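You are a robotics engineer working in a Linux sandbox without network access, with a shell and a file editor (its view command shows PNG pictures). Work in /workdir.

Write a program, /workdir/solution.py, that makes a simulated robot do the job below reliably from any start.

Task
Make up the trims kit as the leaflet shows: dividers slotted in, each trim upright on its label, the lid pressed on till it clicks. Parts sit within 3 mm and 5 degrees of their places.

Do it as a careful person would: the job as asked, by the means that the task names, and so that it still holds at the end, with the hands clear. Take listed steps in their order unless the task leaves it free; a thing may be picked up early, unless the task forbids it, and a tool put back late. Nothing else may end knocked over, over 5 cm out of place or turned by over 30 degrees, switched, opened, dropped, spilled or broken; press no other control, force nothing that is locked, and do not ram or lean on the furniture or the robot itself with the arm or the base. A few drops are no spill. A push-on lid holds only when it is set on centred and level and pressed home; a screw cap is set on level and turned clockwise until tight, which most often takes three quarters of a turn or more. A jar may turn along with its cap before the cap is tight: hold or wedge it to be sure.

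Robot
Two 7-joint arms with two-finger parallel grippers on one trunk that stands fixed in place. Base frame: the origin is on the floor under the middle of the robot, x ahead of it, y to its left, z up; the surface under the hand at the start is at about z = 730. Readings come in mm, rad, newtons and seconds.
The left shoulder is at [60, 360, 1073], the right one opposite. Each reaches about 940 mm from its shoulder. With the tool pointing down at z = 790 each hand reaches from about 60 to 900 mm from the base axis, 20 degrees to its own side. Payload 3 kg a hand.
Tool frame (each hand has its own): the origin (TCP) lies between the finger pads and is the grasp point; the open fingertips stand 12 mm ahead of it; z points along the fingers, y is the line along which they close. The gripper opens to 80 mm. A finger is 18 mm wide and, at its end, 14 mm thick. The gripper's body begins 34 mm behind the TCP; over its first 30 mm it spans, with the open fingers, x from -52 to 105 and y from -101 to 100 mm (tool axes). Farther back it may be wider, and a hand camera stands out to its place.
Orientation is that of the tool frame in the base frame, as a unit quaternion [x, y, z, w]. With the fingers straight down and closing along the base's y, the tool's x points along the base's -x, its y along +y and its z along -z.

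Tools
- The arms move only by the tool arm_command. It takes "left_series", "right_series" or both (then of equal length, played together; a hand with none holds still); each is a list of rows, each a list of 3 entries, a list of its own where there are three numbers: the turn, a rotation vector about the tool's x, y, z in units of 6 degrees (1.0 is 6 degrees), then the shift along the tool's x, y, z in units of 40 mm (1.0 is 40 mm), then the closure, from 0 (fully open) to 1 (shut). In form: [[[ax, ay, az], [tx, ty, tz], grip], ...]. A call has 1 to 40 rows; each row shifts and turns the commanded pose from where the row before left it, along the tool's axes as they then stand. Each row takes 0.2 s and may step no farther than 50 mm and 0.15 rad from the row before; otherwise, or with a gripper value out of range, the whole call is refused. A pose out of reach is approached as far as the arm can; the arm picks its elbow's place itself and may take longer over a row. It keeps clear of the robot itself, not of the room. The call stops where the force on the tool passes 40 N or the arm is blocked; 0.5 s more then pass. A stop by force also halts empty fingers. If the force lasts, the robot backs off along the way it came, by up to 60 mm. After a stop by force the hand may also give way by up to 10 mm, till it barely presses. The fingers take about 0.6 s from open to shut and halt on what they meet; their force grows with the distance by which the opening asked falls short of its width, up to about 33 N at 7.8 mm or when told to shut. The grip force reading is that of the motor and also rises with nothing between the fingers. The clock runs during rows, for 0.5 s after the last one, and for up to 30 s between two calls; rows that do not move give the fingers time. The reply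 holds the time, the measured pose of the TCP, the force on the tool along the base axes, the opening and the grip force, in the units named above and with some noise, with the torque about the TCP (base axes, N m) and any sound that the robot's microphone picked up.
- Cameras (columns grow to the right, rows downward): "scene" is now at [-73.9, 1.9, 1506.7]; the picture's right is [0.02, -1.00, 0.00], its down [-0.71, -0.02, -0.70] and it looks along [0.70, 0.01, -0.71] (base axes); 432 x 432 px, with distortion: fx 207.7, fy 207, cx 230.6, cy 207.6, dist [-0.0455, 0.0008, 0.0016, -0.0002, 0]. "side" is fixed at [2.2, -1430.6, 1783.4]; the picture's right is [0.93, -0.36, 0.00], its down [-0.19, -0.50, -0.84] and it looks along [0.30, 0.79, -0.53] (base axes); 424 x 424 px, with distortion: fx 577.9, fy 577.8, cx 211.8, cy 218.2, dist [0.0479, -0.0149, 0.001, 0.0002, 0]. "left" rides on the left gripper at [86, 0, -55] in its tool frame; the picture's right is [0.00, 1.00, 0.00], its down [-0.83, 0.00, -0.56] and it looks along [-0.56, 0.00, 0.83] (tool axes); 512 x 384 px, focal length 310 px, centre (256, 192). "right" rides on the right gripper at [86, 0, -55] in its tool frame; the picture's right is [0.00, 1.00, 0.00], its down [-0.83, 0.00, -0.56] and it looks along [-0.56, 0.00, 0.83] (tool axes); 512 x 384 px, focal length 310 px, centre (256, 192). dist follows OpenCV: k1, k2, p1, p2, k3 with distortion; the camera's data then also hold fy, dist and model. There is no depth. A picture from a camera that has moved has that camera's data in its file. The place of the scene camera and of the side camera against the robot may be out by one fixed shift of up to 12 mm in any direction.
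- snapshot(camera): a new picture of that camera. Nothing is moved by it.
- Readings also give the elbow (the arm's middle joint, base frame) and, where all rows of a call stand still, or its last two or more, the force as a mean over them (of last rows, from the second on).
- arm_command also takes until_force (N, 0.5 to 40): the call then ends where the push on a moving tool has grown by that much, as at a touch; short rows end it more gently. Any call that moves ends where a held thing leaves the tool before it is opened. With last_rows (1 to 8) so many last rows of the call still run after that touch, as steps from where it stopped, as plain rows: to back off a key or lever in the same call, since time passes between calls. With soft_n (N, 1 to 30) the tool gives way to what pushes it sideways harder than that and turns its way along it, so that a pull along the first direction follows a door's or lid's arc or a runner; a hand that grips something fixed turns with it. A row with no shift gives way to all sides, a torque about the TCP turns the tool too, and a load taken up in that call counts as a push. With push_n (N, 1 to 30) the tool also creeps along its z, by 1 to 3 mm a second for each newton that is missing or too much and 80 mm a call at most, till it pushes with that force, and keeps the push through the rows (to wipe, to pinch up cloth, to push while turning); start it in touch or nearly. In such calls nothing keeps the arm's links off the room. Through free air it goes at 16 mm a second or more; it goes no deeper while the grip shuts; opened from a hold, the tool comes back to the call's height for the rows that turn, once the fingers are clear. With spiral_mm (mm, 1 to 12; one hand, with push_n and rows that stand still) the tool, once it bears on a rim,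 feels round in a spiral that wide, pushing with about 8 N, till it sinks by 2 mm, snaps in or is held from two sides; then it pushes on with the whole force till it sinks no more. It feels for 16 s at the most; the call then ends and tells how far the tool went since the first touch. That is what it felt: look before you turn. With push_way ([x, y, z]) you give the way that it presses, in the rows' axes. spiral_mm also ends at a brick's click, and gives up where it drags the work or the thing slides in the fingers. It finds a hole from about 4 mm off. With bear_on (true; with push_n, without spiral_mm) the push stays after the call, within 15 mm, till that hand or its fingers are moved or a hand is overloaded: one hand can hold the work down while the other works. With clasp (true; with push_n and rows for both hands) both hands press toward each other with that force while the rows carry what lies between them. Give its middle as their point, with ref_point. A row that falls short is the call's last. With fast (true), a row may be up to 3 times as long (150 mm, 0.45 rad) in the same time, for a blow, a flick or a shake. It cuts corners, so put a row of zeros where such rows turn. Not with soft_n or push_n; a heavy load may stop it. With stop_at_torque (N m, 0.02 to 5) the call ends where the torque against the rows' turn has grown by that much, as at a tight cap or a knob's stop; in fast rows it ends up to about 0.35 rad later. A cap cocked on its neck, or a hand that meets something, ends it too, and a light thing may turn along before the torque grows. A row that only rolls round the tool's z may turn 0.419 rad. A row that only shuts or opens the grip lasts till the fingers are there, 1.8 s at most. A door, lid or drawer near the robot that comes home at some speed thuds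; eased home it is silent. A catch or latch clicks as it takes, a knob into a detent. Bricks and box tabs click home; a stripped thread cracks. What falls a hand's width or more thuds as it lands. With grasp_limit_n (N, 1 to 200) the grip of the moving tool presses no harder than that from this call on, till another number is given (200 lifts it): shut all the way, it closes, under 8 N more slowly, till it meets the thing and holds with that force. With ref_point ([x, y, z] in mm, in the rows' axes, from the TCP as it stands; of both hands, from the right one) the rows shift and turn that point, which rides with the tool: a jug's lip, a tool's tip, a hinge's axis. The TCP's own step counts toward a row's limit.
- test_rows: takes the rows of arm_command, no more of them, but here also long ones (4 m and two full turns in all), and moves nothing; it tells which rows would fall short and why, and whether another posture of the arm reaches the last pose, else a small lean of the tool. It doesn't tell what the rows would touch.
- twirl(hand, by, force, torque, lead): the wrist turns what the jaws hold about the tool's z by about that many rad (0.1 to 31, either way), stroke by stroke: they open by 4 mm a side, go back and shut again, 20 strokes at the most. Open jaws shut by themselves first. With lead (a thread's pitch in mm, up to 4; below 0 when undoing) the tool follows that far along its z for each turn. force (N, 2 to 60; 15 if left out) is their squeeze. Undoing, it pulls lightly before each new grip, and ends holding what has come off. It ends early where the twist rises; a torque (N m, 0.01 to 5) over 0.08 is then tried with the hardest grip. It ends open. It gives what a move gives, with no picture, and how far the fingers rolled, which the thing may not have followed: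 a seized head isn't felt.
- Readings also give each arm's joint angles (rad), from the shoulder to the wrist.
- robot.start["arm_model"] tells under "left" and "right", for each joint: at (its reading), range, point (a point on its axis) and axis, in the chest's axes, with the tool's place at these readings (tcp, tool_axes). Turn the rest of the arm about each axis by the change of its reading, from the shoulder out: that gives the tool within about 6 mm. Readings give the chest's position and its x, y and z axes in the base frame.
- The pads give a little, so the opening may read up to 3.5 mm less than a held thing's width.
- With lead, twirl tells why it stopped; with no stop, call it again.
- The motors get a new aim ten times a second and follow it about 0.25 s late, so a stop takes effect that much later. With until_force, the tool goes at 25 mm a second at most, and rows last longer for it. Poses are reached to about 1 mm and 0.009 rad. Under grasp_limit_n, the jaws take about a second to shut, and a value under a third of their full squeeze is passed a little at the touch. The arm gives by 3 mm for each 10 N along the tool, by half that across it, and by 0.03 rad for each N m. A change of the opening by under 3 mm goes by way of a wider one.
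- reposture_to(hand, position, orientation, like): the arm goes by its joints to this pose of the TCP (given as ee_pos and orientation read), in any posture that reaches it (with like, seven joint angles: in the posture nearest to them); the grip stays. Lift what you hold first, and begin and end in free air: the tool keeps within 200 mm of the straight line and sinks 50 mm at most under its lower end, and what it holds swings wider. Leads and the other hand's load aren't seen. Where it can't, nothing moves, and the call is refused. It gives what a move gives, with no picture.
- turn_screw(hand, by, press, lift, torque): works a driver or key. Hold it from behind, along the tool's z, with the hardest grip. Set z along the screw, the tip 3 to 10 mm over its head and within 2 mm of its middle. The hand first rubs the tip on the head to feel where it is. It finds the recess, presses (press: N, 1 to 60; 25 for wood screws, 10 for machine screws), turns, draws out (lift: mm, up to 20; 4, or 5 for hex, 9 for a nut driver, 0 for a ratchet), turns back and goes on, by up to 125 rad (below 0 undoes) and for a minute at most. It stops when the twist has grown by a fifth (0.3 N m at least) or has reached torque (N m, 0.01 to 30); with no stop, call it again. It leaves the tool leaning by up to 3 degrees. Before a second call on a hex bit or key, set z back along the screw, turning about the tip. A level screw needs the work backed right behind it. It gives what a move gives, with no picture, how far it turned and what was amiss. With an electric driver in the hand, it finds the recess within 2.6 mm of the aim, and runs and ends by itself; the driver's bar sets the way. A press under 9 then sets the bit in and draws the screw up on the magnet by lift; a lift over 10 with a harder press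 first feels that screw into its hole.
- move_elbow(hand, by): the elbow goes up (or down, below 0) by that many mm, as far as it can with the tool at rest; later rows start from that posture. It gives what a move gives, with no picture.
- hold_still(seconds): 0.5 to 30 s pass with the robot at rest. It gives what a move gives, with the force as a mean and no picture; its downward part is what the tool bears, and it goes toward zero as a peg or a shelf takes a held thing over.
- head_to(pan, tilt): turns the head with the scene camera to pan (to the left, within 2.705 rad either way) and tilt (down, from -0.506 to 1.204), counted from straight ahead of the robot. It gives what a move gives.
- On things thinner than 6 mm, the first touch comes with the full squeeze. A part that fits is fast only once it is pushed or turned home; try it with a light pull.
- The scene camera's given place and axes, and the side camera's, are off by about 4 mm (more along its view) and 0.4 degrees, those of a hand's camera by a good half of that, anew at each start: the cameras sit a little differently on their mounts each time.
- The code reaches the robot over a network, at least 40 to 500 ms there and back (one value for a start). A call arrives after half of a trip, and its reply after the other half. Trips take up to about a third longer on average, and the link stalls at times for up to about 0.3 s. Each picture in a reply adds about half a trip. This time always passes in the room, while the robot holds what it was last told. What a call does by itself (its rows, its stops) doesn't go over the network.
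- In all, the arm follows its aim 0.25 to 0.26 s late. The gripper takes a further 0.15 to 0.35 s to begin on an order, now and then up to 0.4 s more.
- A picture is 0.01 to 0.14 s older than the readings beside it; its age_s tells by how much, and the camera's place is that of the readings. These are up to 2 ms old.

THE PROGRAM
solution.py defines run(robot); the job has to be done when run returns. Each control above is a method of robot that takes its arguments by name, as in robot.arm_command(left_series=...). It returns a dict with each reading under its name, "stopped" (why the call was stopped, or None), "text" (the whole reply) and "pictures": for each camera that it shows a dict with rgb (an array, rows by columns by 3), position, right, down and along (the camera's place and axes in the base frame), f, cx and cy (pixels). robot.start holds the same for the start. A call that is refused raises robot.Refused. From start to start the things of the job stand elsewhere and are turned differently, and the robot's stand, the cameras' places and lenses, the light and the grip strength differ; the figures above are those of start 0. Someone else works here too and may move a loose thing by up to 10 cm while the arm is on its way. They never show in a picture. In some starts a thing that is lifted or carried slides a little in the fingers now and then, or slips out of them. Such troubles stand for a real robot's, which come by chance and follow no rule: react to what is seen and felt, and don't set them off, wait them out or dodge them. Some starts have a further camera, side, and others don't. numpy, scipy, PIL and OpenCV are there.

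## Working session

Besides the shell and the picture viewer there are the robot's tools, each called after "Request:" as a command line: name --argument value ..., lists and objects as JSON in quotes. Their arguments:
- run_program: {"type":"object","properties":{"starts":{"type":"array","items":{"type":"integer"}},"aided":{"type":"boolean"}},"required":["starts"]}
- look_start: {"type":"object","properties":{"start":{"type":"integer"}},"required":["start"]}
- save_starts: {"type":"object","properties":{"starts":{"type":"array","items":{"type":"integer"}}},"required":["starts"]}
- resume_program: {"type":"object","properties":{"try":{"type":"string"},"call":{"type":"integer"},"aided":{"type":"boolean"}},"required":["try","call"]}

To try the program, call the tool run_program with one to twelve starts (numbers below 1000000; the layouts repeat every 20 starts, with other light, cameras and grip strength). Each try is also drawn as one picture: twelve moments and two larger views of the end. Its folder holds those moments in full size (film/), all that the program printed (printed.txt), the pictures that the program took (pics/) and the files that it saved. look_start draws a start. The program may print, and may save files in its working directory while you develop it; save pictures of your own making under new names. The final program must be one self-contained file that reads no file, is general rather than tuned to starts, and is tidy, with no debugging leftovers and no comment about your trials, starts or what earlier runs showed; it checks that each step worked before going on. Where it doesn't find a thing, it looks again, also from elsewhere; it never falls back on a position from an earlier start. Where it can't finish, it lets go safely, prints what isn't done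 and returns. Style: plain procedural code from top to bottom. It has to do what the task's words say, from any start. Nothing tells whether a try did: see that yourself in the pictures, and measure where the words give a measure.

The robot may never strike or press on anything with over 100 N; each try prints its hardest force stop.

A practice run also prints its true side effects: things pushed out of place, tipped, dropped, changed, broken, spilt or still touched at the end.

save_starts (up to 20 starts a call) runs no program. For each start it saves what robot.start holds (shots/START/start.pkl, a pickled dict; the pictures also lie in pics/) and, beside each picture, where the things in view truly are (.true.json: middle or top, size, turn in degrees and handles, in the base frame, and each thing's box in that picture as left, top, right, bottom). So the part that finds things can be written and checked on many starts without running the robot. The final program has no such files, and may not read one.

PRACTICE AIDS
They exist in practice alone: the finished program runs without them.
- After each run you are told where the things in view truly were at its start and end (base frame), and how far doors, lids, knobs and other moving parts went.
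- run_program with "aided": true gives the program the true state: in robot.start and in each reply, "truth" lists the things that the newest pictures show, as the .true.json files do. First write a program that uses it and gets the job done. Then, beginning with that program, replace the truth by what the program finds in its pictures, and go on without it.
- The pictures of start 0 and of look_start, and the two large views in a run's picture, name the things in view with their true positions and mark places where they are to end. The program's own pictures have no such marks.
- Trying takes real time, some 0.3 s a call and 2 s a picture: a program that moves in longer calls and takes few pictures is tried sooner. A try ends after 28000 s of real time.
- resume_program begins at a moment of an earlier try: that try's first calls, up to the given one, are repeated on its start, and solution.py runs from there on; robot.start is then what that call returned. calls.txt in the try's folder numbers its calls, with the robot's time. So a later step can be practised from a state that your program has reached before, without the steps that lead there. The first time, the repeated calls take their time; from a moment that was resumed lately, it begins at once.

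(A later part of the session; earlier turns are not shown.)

```bash
cd /workdir; ls; wc -l src/*; cat build.sh; cat src/1_motion.py
```

```text
__pycache__
build.sh
dev
mont.py
pics
runs
shots
solution.py
src
start0
tools_list.py
v
  158 src/1_motion.py
  156 src/2_vision.py
  234 src/3_models.py
  228 src/4_room.py
  157 src/5_handling.py
  334 src/6_job.py
   71 src/z_dev.py
 1338 total
#!/bin/sh
cd /workdir
if [ "$1" = final ]; then cat src/[1-9]_*.py > solution.py; else cat src/[1-9]_*.py src/z_dev.py > solution.py; fi
python3 -m py_compile solution.py && wc -l solution.py
"""Make up the trims kit: slot the dividers in, stand each trim on its label and press the lid on."""
from types import SimpleNamespace

import cv2
import numpy as np
from scipy.optimize import least_squares
from scipy.spatial.transform import Rotation

cv2.setNumThreads(1)

# Lengths are in mm. A pose is a place and a 3 x 3 rotation, in the base frame unless said otherwise.
X, Y, Z = np.eye(3)
CHANCE = np.random.default_rng(0)
TABLE = 730.0
HANDS = ("left", "right")
SIDE = {"left": 1, "right": -1}
TIP = 12.5
DOWN = np.diag([-1.0, 1.0, -1.0])
CAMERA_PLACE = np.array([86.0, 0.0, -55.0])
CAMERA_AXES = np.array([[0, 1, 0], [-0.8262, 0, -0.5634], [-0.5634, 0, 0.8262]])


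class Mishap(Exception):
    """A step went wrong; it may be tried again."""


# ---------------------------------------------------------------- moving the arms

def rotation(vector):
    return Rotation.from_rotvec(vector).as_matrix()


def rotvec(R):
    return Rotation.from_matrix(R).as_rotvec()


def turned(axis, degrees):
    return rotation(np.multiply.outer(np.radians(degrees), axis))


def degrees_between(R, other):
    return np.degrees(np.arccos(np.clip(((R * other).sum(axis=(-2, -1)) - 1) / 2, -1, 1)))


def attitude(yaw, lean=(0.0, 0.0)):
    """The tool pointing down, turned about the vertical and then leant about a level axis; in radians."""
    return rotation([lean[0], lean[1], 0]) @ rotation(yaw * Z) @ DOWN


def yaw_and_lean(R):
    up = -R[..., 2]
    lean = np.cross(Z, up) / np.sinc(np.arccos(up[..., 2:].clip(-1, 1)) / np.pi)
    flat = rotation(-lean) @ R @ DOWN
    return np.arctan2(flat[..., 1, 0], flat[..., 0, 0]), lean[..., :2]


def shoulder(hand):
    return np.array([60.0, 360.0 * SIDE[hand], 1073.0])


def easy_yaw(hand, p):
    """The yaw that leaves the wrist in the middle of its travel."""
    out = p - shoulder(hand)
    return np.arctan2(out[..., 1], out[..., 0]) - SIDE[hand] * np.pi / 4


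def twist(hand, p, R):
    return (yaw_and_lean(R)[0] - easy_yaw(hand, p) + np.pi) % (2 * np.pi) - np.pi


def within_reach(hand, p, R, spare=0.0):
    back = shoulder(hand) - p + 207 * R[..., 2]
    along = (back * R[..., 2]).sum(axis=-1)
    stretch = np.hypot(np.sqrt((back ** 2).sum(axis=-1) - along ** 2) - 88, along)
    return (stretch < 706 - spare) & (stretch > 240) & (np.abs(twist(hand, p, R)) < np.radians(146))


def tool(job, hand):
    return np.array(job.reply[hand + "_ee_pos"], float), Rotation.from_quat(job.reply[hand + "_orientation"]).as_matrix()


def gap_of(job, hand):
    return job.reply[hand + "_finger_gap"]


def line(hand, start, goal, step=35.0, turn=0.135):
    """Poses along a straight line, easing in and out, that turn the wrist the way that it has room to go."""
    (yaw0, lean0), (yaw1, lean1) = ((easy_yaw(hand, p) + twist(hand, p, R), yaw_and_lean(R)[1]) for p, R in (start, goal))
    shift = goal[0] - start[0]
    count = int(max(np.linalg.norm(shift) / step, np.hypot(yaw1 - yaw0, 1.1 * np.linalg.norm(lean1 - lean0)) / turn)) + 1
    shares = np.r_[0.4, np.ones(count), 0.5, 0.15] if count > 2 else np.ones(count)
    return [(start[0] + s * shift, attitude(yaw0 + s * (yaw1 - yaw0), lean0 + s * (lean1 - lean0)))
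            for s in np.cumsum(shares) / shares.sum()]


def rows_for(job, hand, poses):
    return [[(np.degrees(rotvec(R0.T @ R1)) / 6).tolist(), (R0.T @ (p1 - p0) / 40).tolist(), job.grip[hand]]
            for (p0, R0), (p1, R1) in zip([tool(job, hand)] + poses, poses)]


def play(job, paths, **options):
    """Run each hand along its poses. False if a touch that was asked for ended the move."""
    series = {hand: rows_for(job, hand, poses) for hand, poses in paths.items()}
    count = max(len(rows) for rows in series.values())
    for hand, rows in series.items():
        rows += [[[0, 0, 0], [0, 0, 0], job.grip[hand]]] * (count - len(rows))
    for first in range(0, count, 40):
        job.reply = job.robot.arm_command(**{hand + "_series": rows[first:first + 40] for hand, rows in series.items()}, **options)
        check_load(job)
        if job.reply["stopped"] and "until_force" in options:
            return False
        if job.reply["stopped"]:
            raise Mishap(job.reply["stopped"])
    return True


def check_load(job):
    """Notice when the fingers have lost what they held; it is then looked for below the hand."""
    load = job.load
    if load and gap_of(job, load.hand) < 0.5 * load.thing.width:
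        job.load = None
        load.thing.p = np.r_[tool(job, load.hand)[0][:2], TABLE + load.thing.half[2]]
        load.thing.lost = True
        raise Mishap(f"the {load.thing.name} slipped out of the fingers")


def glide(job, hand, p, R, step=25.0, **options):
    return play(job, {hand: line(hand, tool(job, hand), (p, R), step)}, **options)


def shift(job, hand, by, step=20.0, **options):
    p, R = tool(job, hand)
    return glide(job, hand, p + by, R, step, **options)


def steer(job, hand, p, R, **options):
    """Go to a near pose and take out what the arm is then still off by."""
    for _ in range(4):
        here = tool(job, hand)
        if np.linalg.norm(p - here[0]) < 0.45 and degrees_between(R, here[1]) < 0.25:
            break
        if not glide(job, hand, p, R, 5.0 if options else 15.0, **options):
            return False
    return True


def set_gap(job, hand, gap):
    grip = float(np.clip(1 - gap / 80, 0, 1))
    if grip != job.grip[hand]:
        job.grip[hand] = grip
        play(job, {hand: [tool(job, hand)]})


def arm_can(job, hand, poses):
    """Ask the robot whether the hand can go through these poses from where it is."""
    take_turn(job, hand)
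    path = [step for a, b in zip([tool(job, hand)] + poses, poses) for step in line(hand, a, b, 400.0, 1.2)]
    return "fall short" not in job.robot.test_rows(**{hand + "_series": rows_for(job, hand, path)})["text"]
```

```bash
cd /workdir; cat src/2_vision.py
```

```text
# ---------------------------------------------------------------- matching models to pictures

# Tones in log units: brightness against the picture, how far that may stray, red over green, blue over yellow.
TONES = {
    "wood": (0.0, 0.8, 0.14, -0.31), "board": (0.1, 0.8, 0.17, -0.43), "cream": (0.5, 0.5, 0.05, -0.2),
    "white": (0.5, 0.55, 0.015, -0.05), "grey": (0.1, 0.7, 0.005, -0.01), "case": (-0.1, 0.8, -0.05, 0.1),
    "black": (-0.75, 0.5, 0.005, -0.01), "green": (-0.2, 0.7, -0.75, -0.15), "blue": (-0.2, 0.7, -0.17, 0.78),
    "red": (-0.2, 0.7, 1.1, -0.42), "pink": (0.2, 0.7, 0.58, -0.05), "purple": (-0.1, 0.7, 0.33, 0.46),
    "orange": (0.0, 0.7, 0.64, -0.86), "yellow": (0.1, 0.8, 0.18, -1.14),
}
# An upright face is darker than a level one and takes colour from the table.
SIDE_SHADE = np.float32([-0.58, 0.045, -0.1])


def edge(start, end, faces=(Z, Z), pitch=6.0):
    """Marks along a straight edge: place, direction and the normals of the two faces that meet there."""
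    start, end = np.array(start, float), np.array(end, float)
    length = np.linalg.norm(end - start)
    count = max(2, round(length / pitch))
    return [(start + (i + 0.5) / count * (end - start), (end - start) / length, *faces) for i in range(count)]


def outline(x0, x1, y0, y1, z, top=Z, pitch=6.0):
    """The four edges of a level rectangle, seen from the side of `top` or from outside."""
    return (edge((x0, y0, z), (x1, y0, z), (top, -Y), pitch) + edge((x0, y1, z), (x1, y1, z), (top, Y), pitch)
            + edge((x0, y0, z), (x0, y1, z), (top, -X), pitch) + edge((x1, y0, z), (x1, y1, z), (top, X), pitch))


def spokes(count, start=0.0, end=360.0):
    angles = np.radians(start + (np.arange(count) + 0.5) / count * (end - start))
    return np.c_[np.cos(angles), np.sin(angles), 0 * angles]


def ring(radius, z, top, count=24, side=True):
    return [(radius * d + z * Z, np.cross(Z, d), top, d if side else top) for d in spokes(count)]


def model(edges, spots, turned=False, most=(200, 48)):
    """Edge marks, and spots of (place, normal, tone); a turned part always shows the camera its +x side.

    It comes with a sketch of itself that has fewer marks, for quick rough matching, and that with a rougher one."""
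    place, way, face_a, face_b = (np.array(column, np.float32) for column in zip(*edges))
    tones = np.array([TONES[spot[2]] for spot in spots], np.float32)
    spot_place, spot_face = (np.array([spot[i] for spot in spots], np.float32) for i in (0, 1))
    points, faces = np.r_[place, spot_place, place + way], (np.r_[face_a, spot_face], np.r_[face_b, spot_face])
    keenness = np.r_[np.full(len(place), 20), np.full(len(spots), 2.5)].astype(np.float32)[:, None]
    planes = [keenness * np.c_[face, -(face * points[:len(face)]).sum(axis=1)] for face in faces]
    sketch = most and model(thinned(edges, most[0]), thinned(spots, most[0] // 3), turned, most[1:])
    return SimpleNamespace(count=len(place), points=points, tones=tones, turned=turned, faces=faces, planes=planes, sketch=sketch)


def thinned(marks, count):
    return [marks[i] for i in np.argsort(np.arange(len(marks)) * 0.618034 % 1)[:count]]


def tones_of(rgb):
    r, g, b = cv2.split(np.log(cv2.GaussianBlur(rgb.astype(np.float32), (0, 0), 0.8) + 6))
    return np.dstack([(r + g + b) / 3, r - g, b - (r + g) / 2])


def edge_field(rgb):
    """At each pixel, how clearly an edge runs there, as a vector at twice the angle of the edge's normal."""
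    smooth = cv2.GaussianBlur(rgb.astype(np.float32), (0, 0), 0.7)
    smooth /= cv2.GaussianBlur(smooth.mean(axis=2), (0, 0), 7)[..., None] + 25
    gx, gy = (cv2.Scharr(smooth, cv2.CV_32F, *order) / 32 for order in ((1, 0), (0, 1)))
    mix = np.array([[0.58, 0.58, 0.58], [1.4, -1.4, 0.0], [-0.8, -0.8, 1.6]], np.float32)
    gx, gy = cv2.transform(gx, mix), cv2.transform(gy, mix)
    energy = cv2.GaussianBlur((gx * gx + gy * gy).sum(axis=2), (0, 0), 2.2) + 0.022 ** 2
    return np.dstack([(gx * gx - gy * gy).sum(axis=2), (2 * gx * gy).sum(axis=2)]) / (2 * energy[..., None])


def pixels(view, points):
    local = (points - view.eye) @ view.axes.T
    return view.centre + view.focal * local[..., :2] / np.maximum(local[..., 2:], 1.0)


def develop(view, wood, blockers):
    """Add the maps that matching needs; `blockers` are the corner sets of convex things that hide the scene."""
    rgb = view.rgb
    clear = np.ones(rgb.shape[:2], np.float32)
    for corners in blockers:
        cv2.fillConvexPoly(clear, cv2.convexHull(pixels(view, corners).clip(-9999, 9999).astype(np.int32)), 0)
    tones = tones_of(rgb)
    tones -= np.float32([np.percentile(tones[..., 0], 60), *(wood - TONES["wood"][2:])])
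    field = edge_field(rgb) * clear[..., None]
    view.tones = np.dstack([tones, clear])
    layers = [np.dstack([cv2.GaussianBlur(field, (0, 0), blur) * np.hypot(1, blur), clear]) for blur in (0.4, 1.3, 2.8, 5.5)]
    view.edges = [(4096 * layer).astype(np.int16) for layer in layers]
    return view


def likeness(seen, tones):
    """From 0 to 1; a tone may vary more in how full it is than in its hue."""
    light, stray, a, b = np.moveaxis(np.asarray(tones, np.float32), -1, 0)
    full = np.hypot(a, b)
    paler = ((seen[..., 1] * a + seen[..., 2] * b) / full - full) / (0.09 + 0.25 * full)
    hue = (seen[..., 2] * a - seen[..., 1] * b) / (full * (0.06 + 0.12 * full))
    dimness = 1 + 1.5 * np.maximum(0, -light - 0.3)
    return 1 / (1 + 0.5 * (((seen[..., 0] - light) / stray) ** 2 + (paler ** 2 + hue ** 2) / dimness ** 2)) ** 2


def match(views, shape, places, turns, blur):
    """For each of many poses: how well the model's edges and its tones agree with the views, and how much is seen."""
    sums = np.zeros((4, len(places)))
    n, marks = shape.count, len(shape.faces[0])
    for view in views:
        frames = turns
        eye = np.einsum("kij,ki->kj", frames, view.eye - places)
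        if shape.turned:
            frames = frames @ rotation(np.outer(np.arctan2(eye[:, 1], eye[:, 0]), Z))
            eye = np.c_[np.hypot(eye[:, 0], eye[:, 1]), 0 * eye[:, 2], eye[:, 2]]
        eye = (np.c_[eye, np.ones(len(eye))] / np.linalg.norm(eye, axis=1)[:, None]).astype(np.float32)
        facing = np.maximum(*(eye @ plane.T for plane in shape.planes)).clip(0, 1)
        local = ((view.axes @ frames).astype(np.float32).reshape(-1, 3) @ shape.points.T).reshape(len(places), 3, -1)
        local += ((places - view.eye) @ view.axes.T).astype(np.float32)[..., None]
        scale = np.float32(view.focal) / np.maximum(local[:, 2], 1)
        u, v = (local[:, i] * scale + np.float32(view.centre[i]) for i in (0, 1))
        du, dv = u[:, marks:] - u[:, :n], v[:, marks:] - v[:, :n]
        seen = cv2.remap(view.edges[blur], u[:, :n].copy(), v[:, :n].copy(), cv2.INTER_LINEAR)
        along = (seen[..., 0] * (dv * dv - du * du) - seen[..., 1] * (2 * du * dv)) / (du * du + dv * dv + 1e-9)
        sums[0] += (along * facing[:, :n]).sum(axis=1) / 4096
        sums[1] += (seen[..., 2] * facing[:, :n]).sum(axis=1) / 4096
        seen = cv2.remap(view.tones, u[:, n:marks].copy(), v[:, n:marks].copy(), cv2.INTER_LINEAR)
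        weight = seen[..., 3] * facing[:, n:]
        upright = 1 - (frames[:, 2] @ shape.faces[0][n:].T).clip(0, 1).astype(np.float32)
        sums[2] += (likeness(seen[..., :3] - upright[..., None] * SIDE_SHADE, shape.tones) * weight).sum(axis=1)
        sums[3] += weight.sum(axis=1)
    return sums[0] / (sums[1] + 0.06 * n), sums[2] / (sums[3] + 0.1 * (marks - n)), sums[1] / n


def merit(edges, tones):
    return edges + 0.6 * tones


def polish(views, shape, pose, spread, frame=np.eye(3), blurs=(2, 2, 2, 1, 1, 1, 1, 0, 0, 0, 0, 0, 0, 0), crowd=160):
    """The best pose near `pose`, by an evolving random search; `spread` is in mm and degrees along and about `frame`."""
    free = np.flatnonzero(spread)
    basis = np.diag(np.r_[spread[:3], np.radians(spread[3:])])[free] @ np.kron(np.eye(2), frame.T)
    mean, shape_of_search = np.zeros(len(free)), np.eye(len(free))
    rank = np.log(crowd // 8 + 0.5) - np.log(np.arange(1, crowd // 8 + 1))
    rank /= rank.sum()
    in_sight = match(views, shape, pose[0][None], pose[1][None], 0)[2][0]
    for blur in blurs:
        steps = CHANCE.multivariate_normal(0 * mean, shape_of_search, crowd)
        moves = (mean + steps) @ basis
        edges, tones, share = match(views, shape.sketch if blur else shape, pose[0] + moves[:, :3], rotation(moves[:, 3:]) @ pose[1], blur)
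        worth = merit(edges, tones) * np.minimum(1, share / (0.9 * in_sight + 1e-6)) - 0.002 * ((mean + steps) ** 2).sum(axis=1)
        best = steps[np.argsort(-worth)[:len(rank)]]
        mean = mean + rank @ best
        shape_of_search = 0.25 * shape_of_search + 0.75 * (best.T * rank) @ best
    move = mean @ basis
    p, R = pose[0] + move[:3], rotation(move[3:]) @ pose[1]
    edges, tones, share = (float(value[0]) for value in match(views, shape, p[None], R[None], blurs[-1]))
    return SimpleNamespace(p=p, R=R, edges=edges, tones=tones, share=share, merit=merit(edges, tones), quality=edges * tones)
```

```bash
cd /workdir; cat src/3_models.py
```

```text
# ---------------------------------------------------------------- the things of the job

BOARD = TABLE + 8
CASE_FLOOR, DIVIDER_TOP, RIM = TABLE + 6, TABLE + 46, TABLE + 52
CELL_X, CELL_Y = (-91.7, -30.5, 30.5, 91.7), 33.8
SLOTS = (-61.0, 0.0, 61.0)
# In the leaflet's order: the trim, its make, its colour, and the column and row of its label.
KIT = [("needle tube", "tube", "green", 3, 1), ("blue spool", "spool", "blue", 2, 1),
       ("red spool", "spool", "red", 1, 1), ("white spool", "spool", "white", 0, 1),
       ("press stud tin", "tin", "grey", 3, -1), ("orange button pot", "pot", "orange", 2, -1),
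       ("size label roll", "roll", "yellow", 1, -1), ("elastic roll", "roll", "black", 0, -1)]
SPARES = [("pink spool", "spool", "pink"), ("purple button pot", "pot", "purple")]
# Radius, height, height of the cap, radii of the foot, the body and the top face, and circles drawn on that face.
MAKES = {"spool": (14, 38, 2.1, 14, 13.3, 14.1, (3.2,)), "tube": (12, 39, 9.4, 10.3, 11.2, 11.8, ()),
         "pot": (17, 36, 6.2, 14.7, 16.2, 17, (11,)), "roll": (17, 30, 0, 17, 17, 17, (5.8, 8)),
         "tin": (17, 28, 8.9, 16.1, 16.7, 15.9, ())}


def new_thing(name, half, shape, rests, **more):
    """`rests` lists how it can lie: the tilt about its y axis in degrees and the height of its middle."""
    facts = dict(p=None, R=None, supports=(TABLE, BOARD), yaw_range=180.0, seeds=6000, two_ended=False,
                 lost=False, home=False)
    return SimpleNamespace(name=name, half=np.array(half, float), shape=shape, rests=rests, **{**facts, **more})


def trim_thing(name, make, colour, cell):
    radius, height, cap, foot, body, face, circles = MAKES[make]
    top = height / 2
    two_ended = make in ("spool", "roll")
    side_tone = {"tube": "white", "pot": "grey", "tin": None}.get(make, colour)
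    edges, spots = [], []
    for d in spokes(2, -160, 160):
        edges += edge(body * d - (top - 2) * Z, body * d + (top - cap - 1) * Z, (X, X), 3)
    for end in (1, -1):
        full = end > 0 or two_ended
        edges += ring(face if full else foot, end * top, end * Z, 28)
        edges += [mark for circle in circles if full for mark in ring(circle, end * top, end * Z, 10, False)]
        tone = "white" if make == "spool" else colour if full else "grey"
        spots += [((max(circles, default=0) + face) / 2 * d + end * top * Z, end * Z, tone)
                  for d in spokes(10 if full and make != "spool" else 2)]
        if make == "spool":
            marks = 4 if colour == "white" else 16
            edges += [(radius * d + end * (top - cap) * Z, np.cross(Z, d), end * Z, end * Z) for d in spokes(marks, -65, 65)]
            edges += [(12.8 * d + end * (top - cap) * Z, np.cross(Z, d), -end * Z, -end * Z) for d in spokes(marks, -60, 60)]
    if make == "tin":
        edges += ring(radius, top - 1, Z, 28)
    if make in ("tube", "pot"):
        edges += [(radius * d + (top - cap) * Z, np.cross(Z, d), d, d) for d in spokes(10, -80, 80)]
        spots += [(radius * d + (top - cap / 2) * Z, d, colour) for d in spokes(6, -60, 60)]
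    if side_tone:
        spots += [(body * d + z * Z, d, side_tone) for d in spokes(3, -50, 50)
                  for z in np.linspace(7 - top, top - cap - 7, 4 if two_ended else 2)]
    rests = [(0, top), (90, radius)]
    in_cell = model([mark for mark in edges if mark[0][2] > top - 12], [spot for spot in spots if spot[0][2] > top - 12], True)
    hull = np.concatenate([(radius + 2) * spokes(12) + end * (top + 2) * Z for end in (1, -1)])
    return new_thing(name, (radius, radius, top), model(edges, spots, True), rests, seeds=2500, two_ended=two_ended,
                     colour=colour, cell=cell, in_cell=in_cell, width=2 * radius, opaque=[hull])


def case_shape(slots):
    """The case as it looks with dividers in these slots."""
    edges = outline(-125, 125, -69, 69, 26) + outline(-122.1, 122.1, -66.1, 66.1, 26)
    edges += outline(-125, 125, -69, 69, -26, -Z, 12)
    spots = [(mark[0], Z, "case") for mark in outline(-123.5, 123.5, -67.5, 67.5, 26, pitch=25)]
    for _, _, colour, column, row in KIT:
        x, y = (column - 1.5) * 61.05, row * 33.85
        edges += outline(x - 24.9, x + 24.9, y - 25.65, y + 25.65, -19.6, pitch=16 if slots else 8)
        spots += [((x + a, y + b, -19.6), Z, colour) for a in (-15, 15) for b in (-17, 0)]
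    for x, yaw in slots:
        along, across = (118 * X, Y) if yaw == 0 else (62 * Y, X)
        ends = [np.array([x, 0, 20]) + side * along for side in (1, -1)]
        edges += [mark for side in (1.6, -1.6) for mark in edge(ends[0] + side * across, ends[1] + side * across, pitch=9)]
        spots += [(mark[0], Z, "cream") for mark in edge(*ends, pitch=20)]
    return model(edges, spots)


def divider_thing(name, half_length, notches, slot):
    edges = [mark for y in (1.45, -1.45) for mark in edge((4 - half_length, y, 20), (half_length - 4, y, 20))]
    for side in (1, -1):
        edges += edge((4 - half_length, side * 1.5, -19.6), (half_length - 4, side * 1.5, -19.6), (side * Y, side * Y), 12)
        for x, z, face, pitch in ((half_length - 3.2, 20, Z, 0.3), (half_length, 17, side * X, 0.5), (half_length, -17, side * X, 0.5)):
            edges += edge((side * x, -1.1, z), (side * x, 1.1, z), (face, face), pitch)
        edges += [mark for y in (1, -1) for mark in
                  edge((side * half_length, y * 1.5, -14), (side * half_length, y * 1.5, 16), (y * Y, y * Y), 4)]
        edges += [mark for x in notches for mark in edge((x + side * 4.1, -1.1, 20), (x + side * 4.1, 1.1, 20), pitch=0.4)]
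    spots = [(mark[0], Z, "cream") for mark in edge((3 - half_length, 0, 20), (half_length - 3, 0, 20), pitch=8)]
    return new_thing(name, (half_length, 1.5, 20), model(edges, spots), [(0, 20)], supports=(BOARD,), seeds=12000,
                     slot=slot, width=3, opaque=[block(-half_length - 2, min(half_length, 60), -3, 3, -21, 21)])


def lid_thing():
    edges = outline(-127.5, 127.5, -71.5, 71.5, -7.2, pitch=8) + outline(-127.5, 127.5, -71.5, 71.5, -14, -Z, 8)
    edges += [(p, way, -out, -out) for p, way, _, out in outline(-125.5, 125.5, -69.5, 69.5, -14, pitch=8)]
    edges += outline(-29.4, 29.4, -7.55, 7.55, 13, pitch=2.5) + outline(-30, 30, -8, 8, -1, -Z, 3)
    edges += [mark for x in (1, -1) for y in (1, -1) for mark in edge((x * 29.5, y * 7.6, 0), (x * 29.5, y * 7.6, 12), (x * X, y * Y), 4)]
    spots = [((x, y, 14), Z, "case") for x in np.linspace(-26, 26, 7) for y in (-4, 4)]
    return new_thing("lid", (127.5, 71.5, 14), model(edges, spots), [(0, 14)], seeds=4000, width=16,
                     opaque=[block(-32, 32, -9, 9, -3, 15)])


def board_thing():
    spots = [((x, y, 4), Z, "board") for x in (-130, -45, 45, 130) for y in (-120, -40, 40, 120)]
    shape = model(outline(-145, 145, -135, 135, 4, pitch=8), spots)
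    return new_thing("board", (145, 135, 4), shape, [(0, 4)], supports=(TABLE,), yaw_range=6.0, seeds=10000)


def leaflet_thing():
    corners = [(-40, -210, 150), (-40, -210, -150), (-40, 210, -150), (-40, 210, 150)]
    edges = [mark for a, b in zip(corners, corners[1:]) for mark in edge(a, b, (-X, -X), 8)]
    spots = [((-40, y, z), -X, "white") for y in np.linspace(-200, 200, 12) for z in (-142, -120, -60, 0)]
    return new_thing("leaflet", (40, 210, 150), model(edges, spots), [(28, 114)], supports=(TABLE,), yaw_range=6.0)


def distance_to(thing, points):
    """How far the points lie outside the thing, in mm; below zero inside it."""
    local = np.abs((points - thing.p) @ thing.R)
    if thing.shape.turned:
        beyond = np.stack([np.hypot(local[..., 0], local[..., 1]), local[..., 2]], axis=-1) - thing.half[1:]
    else:
        beyond = local - thing.half
    return np.linalg.norm(beyond.clip(0), axis=-1) + beyond.max(axis=-1).clip(None, 0)


def showing(views, thing, p):
    """The views whose frame the thing at p reaches into."""
    return [view for view in views if (np.abs(pixels(view, p) - view.centre)
            < view.centre + view.focal * thing.half.max() / np.linalg.norm(p - view.eye)).all()]


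def tilt_of(R):
    return np.degrees(np.arccos(np.clip(R[2, 2], -1, 1)))


def rest_on(views, thing, fit, tilt, height):
    """The fit again, with the thing held to that tilt and its middle to that height."""
    heading = fit.R[:, 2] if tilt else fit.R[:, 0]
    R = rotation(Z * np.arctan2(heading[1], heading[0])) @ rotation(Y * np.radians(tilt))
    ray = fit.p - min((view.eye for view in views), key=lambda eye: np.linalg.norm(fit.p - eye))
    turn = 0 if thing.shape.turned and tilt != 90 else 40 / thing.half.max()
    return polish(views, thing.shape, (fit.p + ray * (height - fit.p[2]) / ray[2], R), (1, 1, 0, 0, 0, turn),
                  blurs=(1, 1, 1, 0, 0, 0, 0, 0), crowd=80)


def refit(views, thing, pose, loose=3.0):
    """Fits of the thing near the given pose; those in which it rests flat count for more."""
    turn = min(8.0, 35 * loose / thing.half.max())
    if len(thing.supports) == 1:
        return [polish(views, thing.shape, pose, (loose, loose, 0, 0, 0, turn), crowd=120)]
    tip = turn if thing.shape.turned else 1.5
    fit = polish(views, thing.shape, pose, (loose, loose, loose, tip, tip, 0 if thing.shape.turned else turn), pose[1],
                 blurs=(2,) * 4 + (1,) * 5 + (0,) * 9)
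    if fit.R[2, 2] < (0 if thing.two_ended else -0.7):
        fit.R = fit.R @ rotation(np.pi * X)
    askew = min(abs(tilt_of(fit.R) - tilt) for tilt, _ in thing.rests)
    fit.quality *= 0.75 if thing.shape.turned and askew < 11 else 0.88
    return [fit] + [rest_on(views, thing, fit, tilt, support + height) for tilt, height in thing.rests for support in thing.supports
                    if abs(tilt_of(fit.R) - tilt) < 35 and abs(support + height - fit.p[2]) < 9]


def guesses(view, thing, others):
    """Poses that put some spot of the thing onto a pixel of its tone."""
    shape, tones = thing.shape, view.tones[1::2, 1::2].reshape(-1, 4)
    rows, columns = np.mgrid[1:view.tones.shape[0]:2, 1:view.tones.shape[1]:2].reshape(2, -1)
    spots = CHANCE.integers(len(shape.tones), size=len(tones))
    lit = tones[:, :3] - shape.turned * CHANCE.random((len(tones), 1), np.float32) * SIDE_SHADE
    fitting = likeness(lit, shape.tones[spots]) * tones[:, 3] > np.maximum(0.35, likeness(tones, TONES["wood"]))
    rays = np.c_[(np.c_[columns, rows][fitting] - view.centre) / view.focal, np.ones(fitting.sum())] @ view.axes
    ground = view.eye + rays * (TABLE + 22 - view.eye[2]) / np.minimum(rays[:, 2:], -1e-3)
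    wanted = (ground[:, 0] > 250) & (np.hypot(ground[:, 0], ground[:, 1]) < 1150)
    for other in others:
        wanted[wanted] = distance_to(other, ground[wanted]) > (14 if other.half[2] > 22 else 2)
    if wanted.sum() < 4:
        return np.zeros((0, 3)), np.zeros((0, 3, 3))
    pick = CHANCE.choice(np.flatnonzero(wanted), min(thing.seeds, thing.seeds * wanted.sum() // 150))
    rests = thing.rests + ([thing.rests[0], (22, thing.rests[0][1])] if shape.turned else [])
    tilts, heights = np.array(rests, float)[CHANCE.integers(len(rests), size=len(pick))].T
    yaws = CHANCE.uniform(-thing.yaw_range, thing.yaw_range, len(pick))
    turns = Rotation.from_euler("yz", np.c_[tilts, yaws], degrees=True).as_matrix()
    arms = turns @ shape.points[shape.count + spots[fitting][pick], :, None]
    levels = CHANCE.choice(thing.supports, len(pick)) + heights + arms[:, 2, 0]
    return view.eye + rays[pick] * ((levels - view.eye[2]) / rays[pick, 2])[:, None] - arms[..., 0], turns


def apart(thing, pose, other_pose):
    """Whether two poses of a thing are too far from each other to be the same find."""
    return (np.abs((other_pose[0] - pose[0]) @ pose[1]) > 0.7 * thing.half + 6).any()


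def wood_share(views, p, radius):
    """How much of a circle round p looks like bare wood, in the view that shows most of it so."""
    circle = np.r_[p[:2], TABLE + 4] + radius * spokes(24)
    shares = [0.0]
    for view in views:
        u, v = pixels(view, circle).astype(np.float32).T[:, None]
        seen = cv2.remap(view.tones, u.copy(), v.copy(), cv2.INTER_LINEAR)[0]
        shares.append(((likeness(seen, TONES["wood"]) > 0.3) * seen[:, 3]).sum() / max(seen[:, 3].sum(), 12))
    return max(shares)


def plausible(views, thing, p, others):
    """Whether the thing can be at p: on the table, and not within another thing."""
    return (TABLE < p[2] < TABLE + max(height for _, height in thing.rests) + 22
            and all(distance_to(other, p) > 6 for other in others)
            and (not thing.shape.turned or wood_share(views, p, 45) > 0.25))


def search(views, thing, others, leads=10):
    """Where the thing may be in these views, away from the other things."""
    found = []
    for view in views:
        places, turns = guesses(view, thing, others)
        for shape, keep in ((thing.shape.sketch.sketch, 300), (thing.shape, 100)) if len(places) else ():
            edges, tones, share = match([view], shape, places, turns, 2 + (thing.half[1] > 60))
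            worth = (edges + 0.1) * tones * np.minimum(1, share / 0.25)
            best = np.argsort(-worth)[:keep]
            worth, places, turns = worth[best], places[best], turns[best]
        found += zip(worth, places, turns) if len(places) else []
    starts = []
    for _, p, R in sorted(found, key=lambda lead: -lead[0]):
        if (len(starts) < leads and sum(not apart(thing, start, (p, R)) for start in starts) < 4
                and plausible(views, thing, p, others)):
            starts.append((p, R))
    turn = min(15.0, 200 / thing.half.max())
    spread = (4, 4, 3, turn, turn, 0) if thing.shape.turned else (6, 6, 0, 0, 0, turn)
    rough = [polish(showing(views, thing, p), thing.shape, (p, R), spread, R if thing.shape.turned else np.eye(3),
                    blurs=(3, 3, 2, 2, 2, 1, 1, 1), crowd=64) for p, R in starts]
    chosen = []
    for lead in sorted(rough, key=lambda one: -one.quality):
        if len(chosen) < max(2, leads // 5) and all(apart(thing, pose, (lead.p, lead.R)) for pose in chosen):
            chosen.append((lead.p, lead.R))
    fits = [fit for pose in chosen for fit in refit(showing(views, thing, pose[0]) or views, thing, pose, 2.0)]
    return [fit for fit in fits if plausible(views, thing, fit.p, others)]
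```

```bash
cd /workdir; cat src/4_room.py
```

```text
# ---------------------------------------------------------------- keeping clear of things

def block(x0, x1, y0, y1, z0, z1, pitch=1000.0):
    """Points on the surface of a box; just its corners unless a pitch is given."""
    spans = ((x0, x1), (y0, y1), (z0, z1))
    grid = np.stack(np.meshgrid(*(np.linspace(a, b, 2 + int(abs(b - a) / pitch)) for a, b in spans)), axis=-1).reshape(-1, 3)
    return grid[(grid[:, :, None] == np.array(spans)).any(axis=(1, 2))]


def finger_blocks(gap, margin=0.0, pitch=1000.0):
    parts = ((9, 14.3, -5, TIP), (10, 21, -16, -5), (12, 26, -34, -16))
    return [block(-half - margin, half + margin, side * (gap / 2 - margin / 2), side * (gap / 2 + thick + margin),
                  back, front + margin, pitch) for half, thick, back, front in parts for side in (1, -1)]


BODY = np.concatenate([block(-22, 22, -101, 101, -50, -34, 14), block(-32, 32, -103, 103, -100, -50, 22),
                       block(-52, -28, -17, 17, -80, -44, 13), block(70, 107, -22, 22, -85, -46, 13),
                       block(30, 70, -20, 20, -85, -56, 20), block(-48, 48, -48, 48, -250, -100, 45)])


def hand_points(gap, load=None):
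    """Points on the hand and on what it holds, in the tool frame."""
    parts = [BODY, *finger_blocks(gap, pitch=8.0)]
    if load:
        (a, b, c) = load.thing.half
        parts.append(load.p + block(-a, a, -b, b, -c, c, max(a, b) / 5 + 6) @ load.R.T)
    return np.concatenate(parts)


def standing_about(job, *but):
    """The things whose place is known, other than these and the one in the hand."""
    left_out = (*but, job.load and job.load.thing)
    return [thing for thing in job.things if thing.p is not None and not thing.lost and all(thing is not one for one in left_out)]


def clearance(things, points, places, turns):
    """For each tool pose, how far the points stay from the table and the things."""
    world = (places[:, None] + points @ turns.transpose(0, 2, 1)).astype(np.float32)
    room = world[..., 2].min(axis=1) - TABLE
    for thing in things:
        near = np.flatnonzero(distance_to(thing, places) < 260)
        low = world[near, :, 2].min(axis=0, initial=np.inf) < thing.p[2] + np.abs(thing.R[2]) @ thing.half + 45
        if low.any():
            room[near] = np.minimum(room[near], distance_to(thing, world[near][:, low]).min(axis=1))
    return room


def take_turn(job, hand):
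    """One hand works at a time; the other one gets out of its way."""
    if job.busy not in (None, hand):
        park(job, job.busy)
    job.busy = hand


def travel(job, hand, p, R):
    """Go up, across above everything and down to the pose."""
    take_turn(job, hand)
    start = tool(job, hand)
    load = job.load if job.load and job.load.hand == hand else None
    points = hand_points(gap_of(job, hand), load)
    for height in range(835, 1000, 25):
        over_start, over_goal = (np.r_[place[:2], max(height, place[2])] for place in (start[0], p))
        across = line(hand, (over_start, start[1]), (over_goal, R), 32.0 if load else 44.0)
        places, turns = (np.array(column) for column in zip(*across))
        lowest = (places[:, 2:] + turns[:, 2] @ points.T).min()
        if lowest > RIM + 12 and clearance(standing_about(job), points, places, turns).min() > 12:
            break
    up = line(hand, start, (over_start, start[1]), 25.0) if over_start[2] > start[0][2] else []
    down = line(hand, (over_goal, R), (p, R), 25.0) if over_goal[2] > p[2] else []
    play(job, {hand: up + across + down})


def park(job, hand):
    travel(job, hand, np.array([420.0, 520.0 * SIDE[hand], 970.0]), DOWN)
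    job.busy = None


# ---------------------------------------------------------------- looking

def aim_view(job, view):
    """Give the view its camera's place, from the tool's pose and the camera's mount as far as it is known."""
    (p, R), mount = view.tool, job.mount[view.hand]
    view.eye = p + R @ (CAMERA_PLACE + mount[:3])
    view.axes = CAMERA_AXES @ (R @ rotation(np.radians(mount[3:]))).T
    return view


def photograph(job, hand):
    picture = job.robot.snapshot(camera=hand)["pictures"][hand]
    rgb = np.asarray(picture["rgb"])
    return aim_view(job, SimpleNamespace(hand=hand, rgb=rgb, focal=picture["f"], centre=(np.array(rgb.shape[1::-1]) - 1) / 2,
                                         tool=tool(job, hand), gap=gap_of(job, hand)))


def prepare(job, view, target=None):
    """Make the picture ready for matching, without the fingers, their load and trims that may hide the target."""
    blockers = finger_blocks(view.gap, 2.5)
    if job.load and job.load.hand == view.hand and target is not job.load.thing:
        blockers += [job.load.p + corners @ job.load.R.T for corners in job.load.thing.opaque]
    blockers = [view.tool[0] + corners @ view.tool[1].T for corners in blockers]
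    if target and not (job.load and target is job.load.thing):
        blockers += [other.p + other.opaque[0] @ other.R.T for other in standing_about(job, target) if other.shape.turned
                     and 30 < (other.p - view.eye) @ view.axes[2] < (target.p - view.eye) @ view.axes[2]]
    return develop(view, job.wood[view.hand], blockers)


def look(job, hand, target=None):
    return prepare(job, photograph(job, hand), target)


def survey(job):
    """Pictures of the whole table from both hands."""
    if job.busy:
        park(job, job.busy)
    views = []
    for x, pitch, right_y, left_y in ((420, 15, -480, 160), (420, 15, -160, 480), (560, 10, 0, 570),
                                      (560, 10, -320, 280), (710, 0, -480, 160), (710, 0, -160, 480)):
        goals = {hand: (np.array([x, y, 985.0]), turned(Y, pitch) @ DOWN) for hand, y in zip(HANDS, (left_y, right_y))}
        play(job, {hand: line(hand, tool(job, hand), goal, 44.0) for hand, goal in goals.items()})
        views += [photograph(job, hand) for hand in HANDS]
    play(job, {hand: line(hand, tool(job, hand), (np.array([420.0, 520.0 * SIDE[hand], 970.0]), DOWN), 44.0) for hand in HANDS})
    for hand in HANDS:
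        middles = [tones_of(view.rgb)[60:260, 60:450, 1:].reshape(-1, 2) for view in views if view.hand == hand]
        job.wood.setdefault(hand, np.median(np.concatenate(middles), axis=0))
    job.survey = [prepare(job, view) for view in views]
    return job.survey


def look_at(job, hand, target, distance, wrist=0.0):
    """A picture of the target from about that far and fairly high up, with the wrist turned by about so many degrees."""
    leans = np.radians([(a, b) for a in range(-36, 37, 9) for b in range(-36, 37, 9) if np.hypot(a, b) < 42])
    options = [(attitude(easy_yaw(hand, target) + np.radians(wrist * share), lean), distance + more,
                (1 - share) * 90 + np.degrees(np.linalg.norm(lean)) * 0.6 + more / 4)
               for lean in leans for share in (1, 0.6, 0) for more in (0, 50, 110)]
    turns, distances, cost = (np.array(column) for column in zip(*options))
    sight = turns @ CAMERA_AXES[2]
    places = target - sight * distances[:, None] - turns @ CAMERA_PLACE
    cost += np.maximum(15, np.degrees(np.arccos(-sight[:, 2])))
    usable = np.flatnonzero(within_reach(hand, places, turns, 10) & (places[:, 2] > RIM + 55) & (places[:, 2] < 1030))
    points = hand_points(gap_of(job, hand), job.load if job.load and job.load.hand == hand else None)
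    for i in usable[np.argsort(cost[usable])][:40]:
        if clearance(standing_about(job), points, places[i:i + 1], turns[i:i + 1])[0] > 30 and arm_can(job, hand, [(places[i], turns[i])]):
            travel(job, hand, places[i], turns[i])
            return [look(job, hand)]
    return []


def convincing(job, views, thing, fit, doubt=0.0):
    """Whether the fit is good, and no trim of the same make has tones that suit it better by more than `doubt`."""
    rivals = [match(views, other.shape, fit.p[None], fit.R[None], 0)[1][0] - doubt for other in job.things
              if other is not thing and other.shape.turned and np.array_equal(other.half, thing.half)]
    return fit.edges > 0.36 and fit.tones > max([0.22] + rivals) and fit.share > 0.12


def recognise(job, thing, views):
    """Bring the thing's pose up to date from these views, wherever it is in them; False if it isn't there."""
    def best():
        return max(fits, key=lambda fit: fit.quality)

    near = showing(views, thing, thing.p) if thing.p is not None and not thing.lost else []
    fits = [fit for fit in refit(near, thing, (thing.p, thing.R)) if convincing(job, near, thing, fit, 0.1)] if near else []
    if not fits or np.linalg.norm(best().p - thing.p) > (6 if thing.shape.turned else 2.5):
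        others = [other for other in standing_about(job, thing) if (other.name == "board") == (thing.name == "board")
                  and not other.home and (other is not job.case or not thing.home)]
        fits += [fit for fit in search(views, thing, others) if convincing(job, showing(views, thing, fit.p), thing, fit)]
    if fits:
        thing.p, thing.R, thing.lost = best().p, best().R, False
    return bool(fits)


def find_again(job, hand, thing):
    """Look for a thing that isn't where it was: from above its last place, then all over the table."""
    thing.lost = True
    for wrist in (0, 100, -100) if thing.p is not None else ():
        if recognise(job, thing, look_at(job, hand, thing.p, 310, wrist)):
            return
    if not recognise(job, thing, survey(job)):
        raise Mishap(f"the {thing.name} is nowhere to be seen")


def calibrate(job):
    """Work out how each camera sits on its hand, from how the case appears from several sides."""
    case, views = job.case, list(job.survey)
    for _ in range(3):
        for hand in HANDS:
            for wrist in (100, 0, -100):
                views += look_at(job, hand, case.p - 20 * Z, 220, wrist * SIDE[hand])
        sights = []
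        for view in showing(views, case, case.p):
            fit = polish([view], case.shape, (case.p, case.R), (3.5, 3.5, 3, 0.4, 0.4, 0.8), blurs=(3, 3) + (2,) * 4 + (1,) * 4 + (0,) * 12)
            if fit.share > 0.5 and fit.edges > 0.55:
                sights.append((view, view.axes @ (fit.p - view.eye), view.axes @ fit.R, fit.share * 220 / np.linalg.norm(fit.p - view.eye)))

        def misfit(unknowns):
            job.mount = dict(zip(HANDS, unknowns[:12].reshape(2, 6)))
            p, R = case.p + np.r_[unknowns[12:14], 0], turned(Z, unknowns[14]) @ case.R
            errors = [0.2 * unknowns[:12] / np.tile(np.repeat([2.5, 0.25], 3), 2)]
            for view, seen_p, seen_R, weight in sights:
                aim_view(job, view)
                errors += [weight * (view.eye + seen_p @ view.axes - p), weight * np.degrees(rotvec(view.axes.T @ seen_R @ R.T)) * (1, 1, 2)]
            return np.concatenate(errors)

        solved = least_squares(misfit, np.zeros(15)).x
        errors = misfit(solved)
        counts = [sum(view.hand == hand and not any(view is old for old in job.survey) for view, *_ in sights) for hand in HANDS]
        if np.abs(errors).max() < 1.0 and min(counts) >= 1 and sum(counts) >= 4:
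            case.p, case.R = case.p + np.r_[solved[12:14], 0], turned(Z, solved[14]) @ case.R
            for view in job.survey:
                aim_view(job, view)
            return
        job.mount = {hand: np.zeros(6) for hand in HANDS}
        find_again(job, job.busy, case)
        views = []
    raise Mishap("the cameras could not be checked against the case")


def take_stock(job):
    """Find the case, check the cameras on it, and then find everything else, the plainest things first."""
    survey(job)
    if not recognise(job, job.case, job.survey):
        find_again(job, "right", job.case)
    recognise(job, job.leaflet, job.survey)
    calibrate(job)
    for thing in job.things:
        if thing is not job.case:
            recognise(job, thing, job.survey)
```

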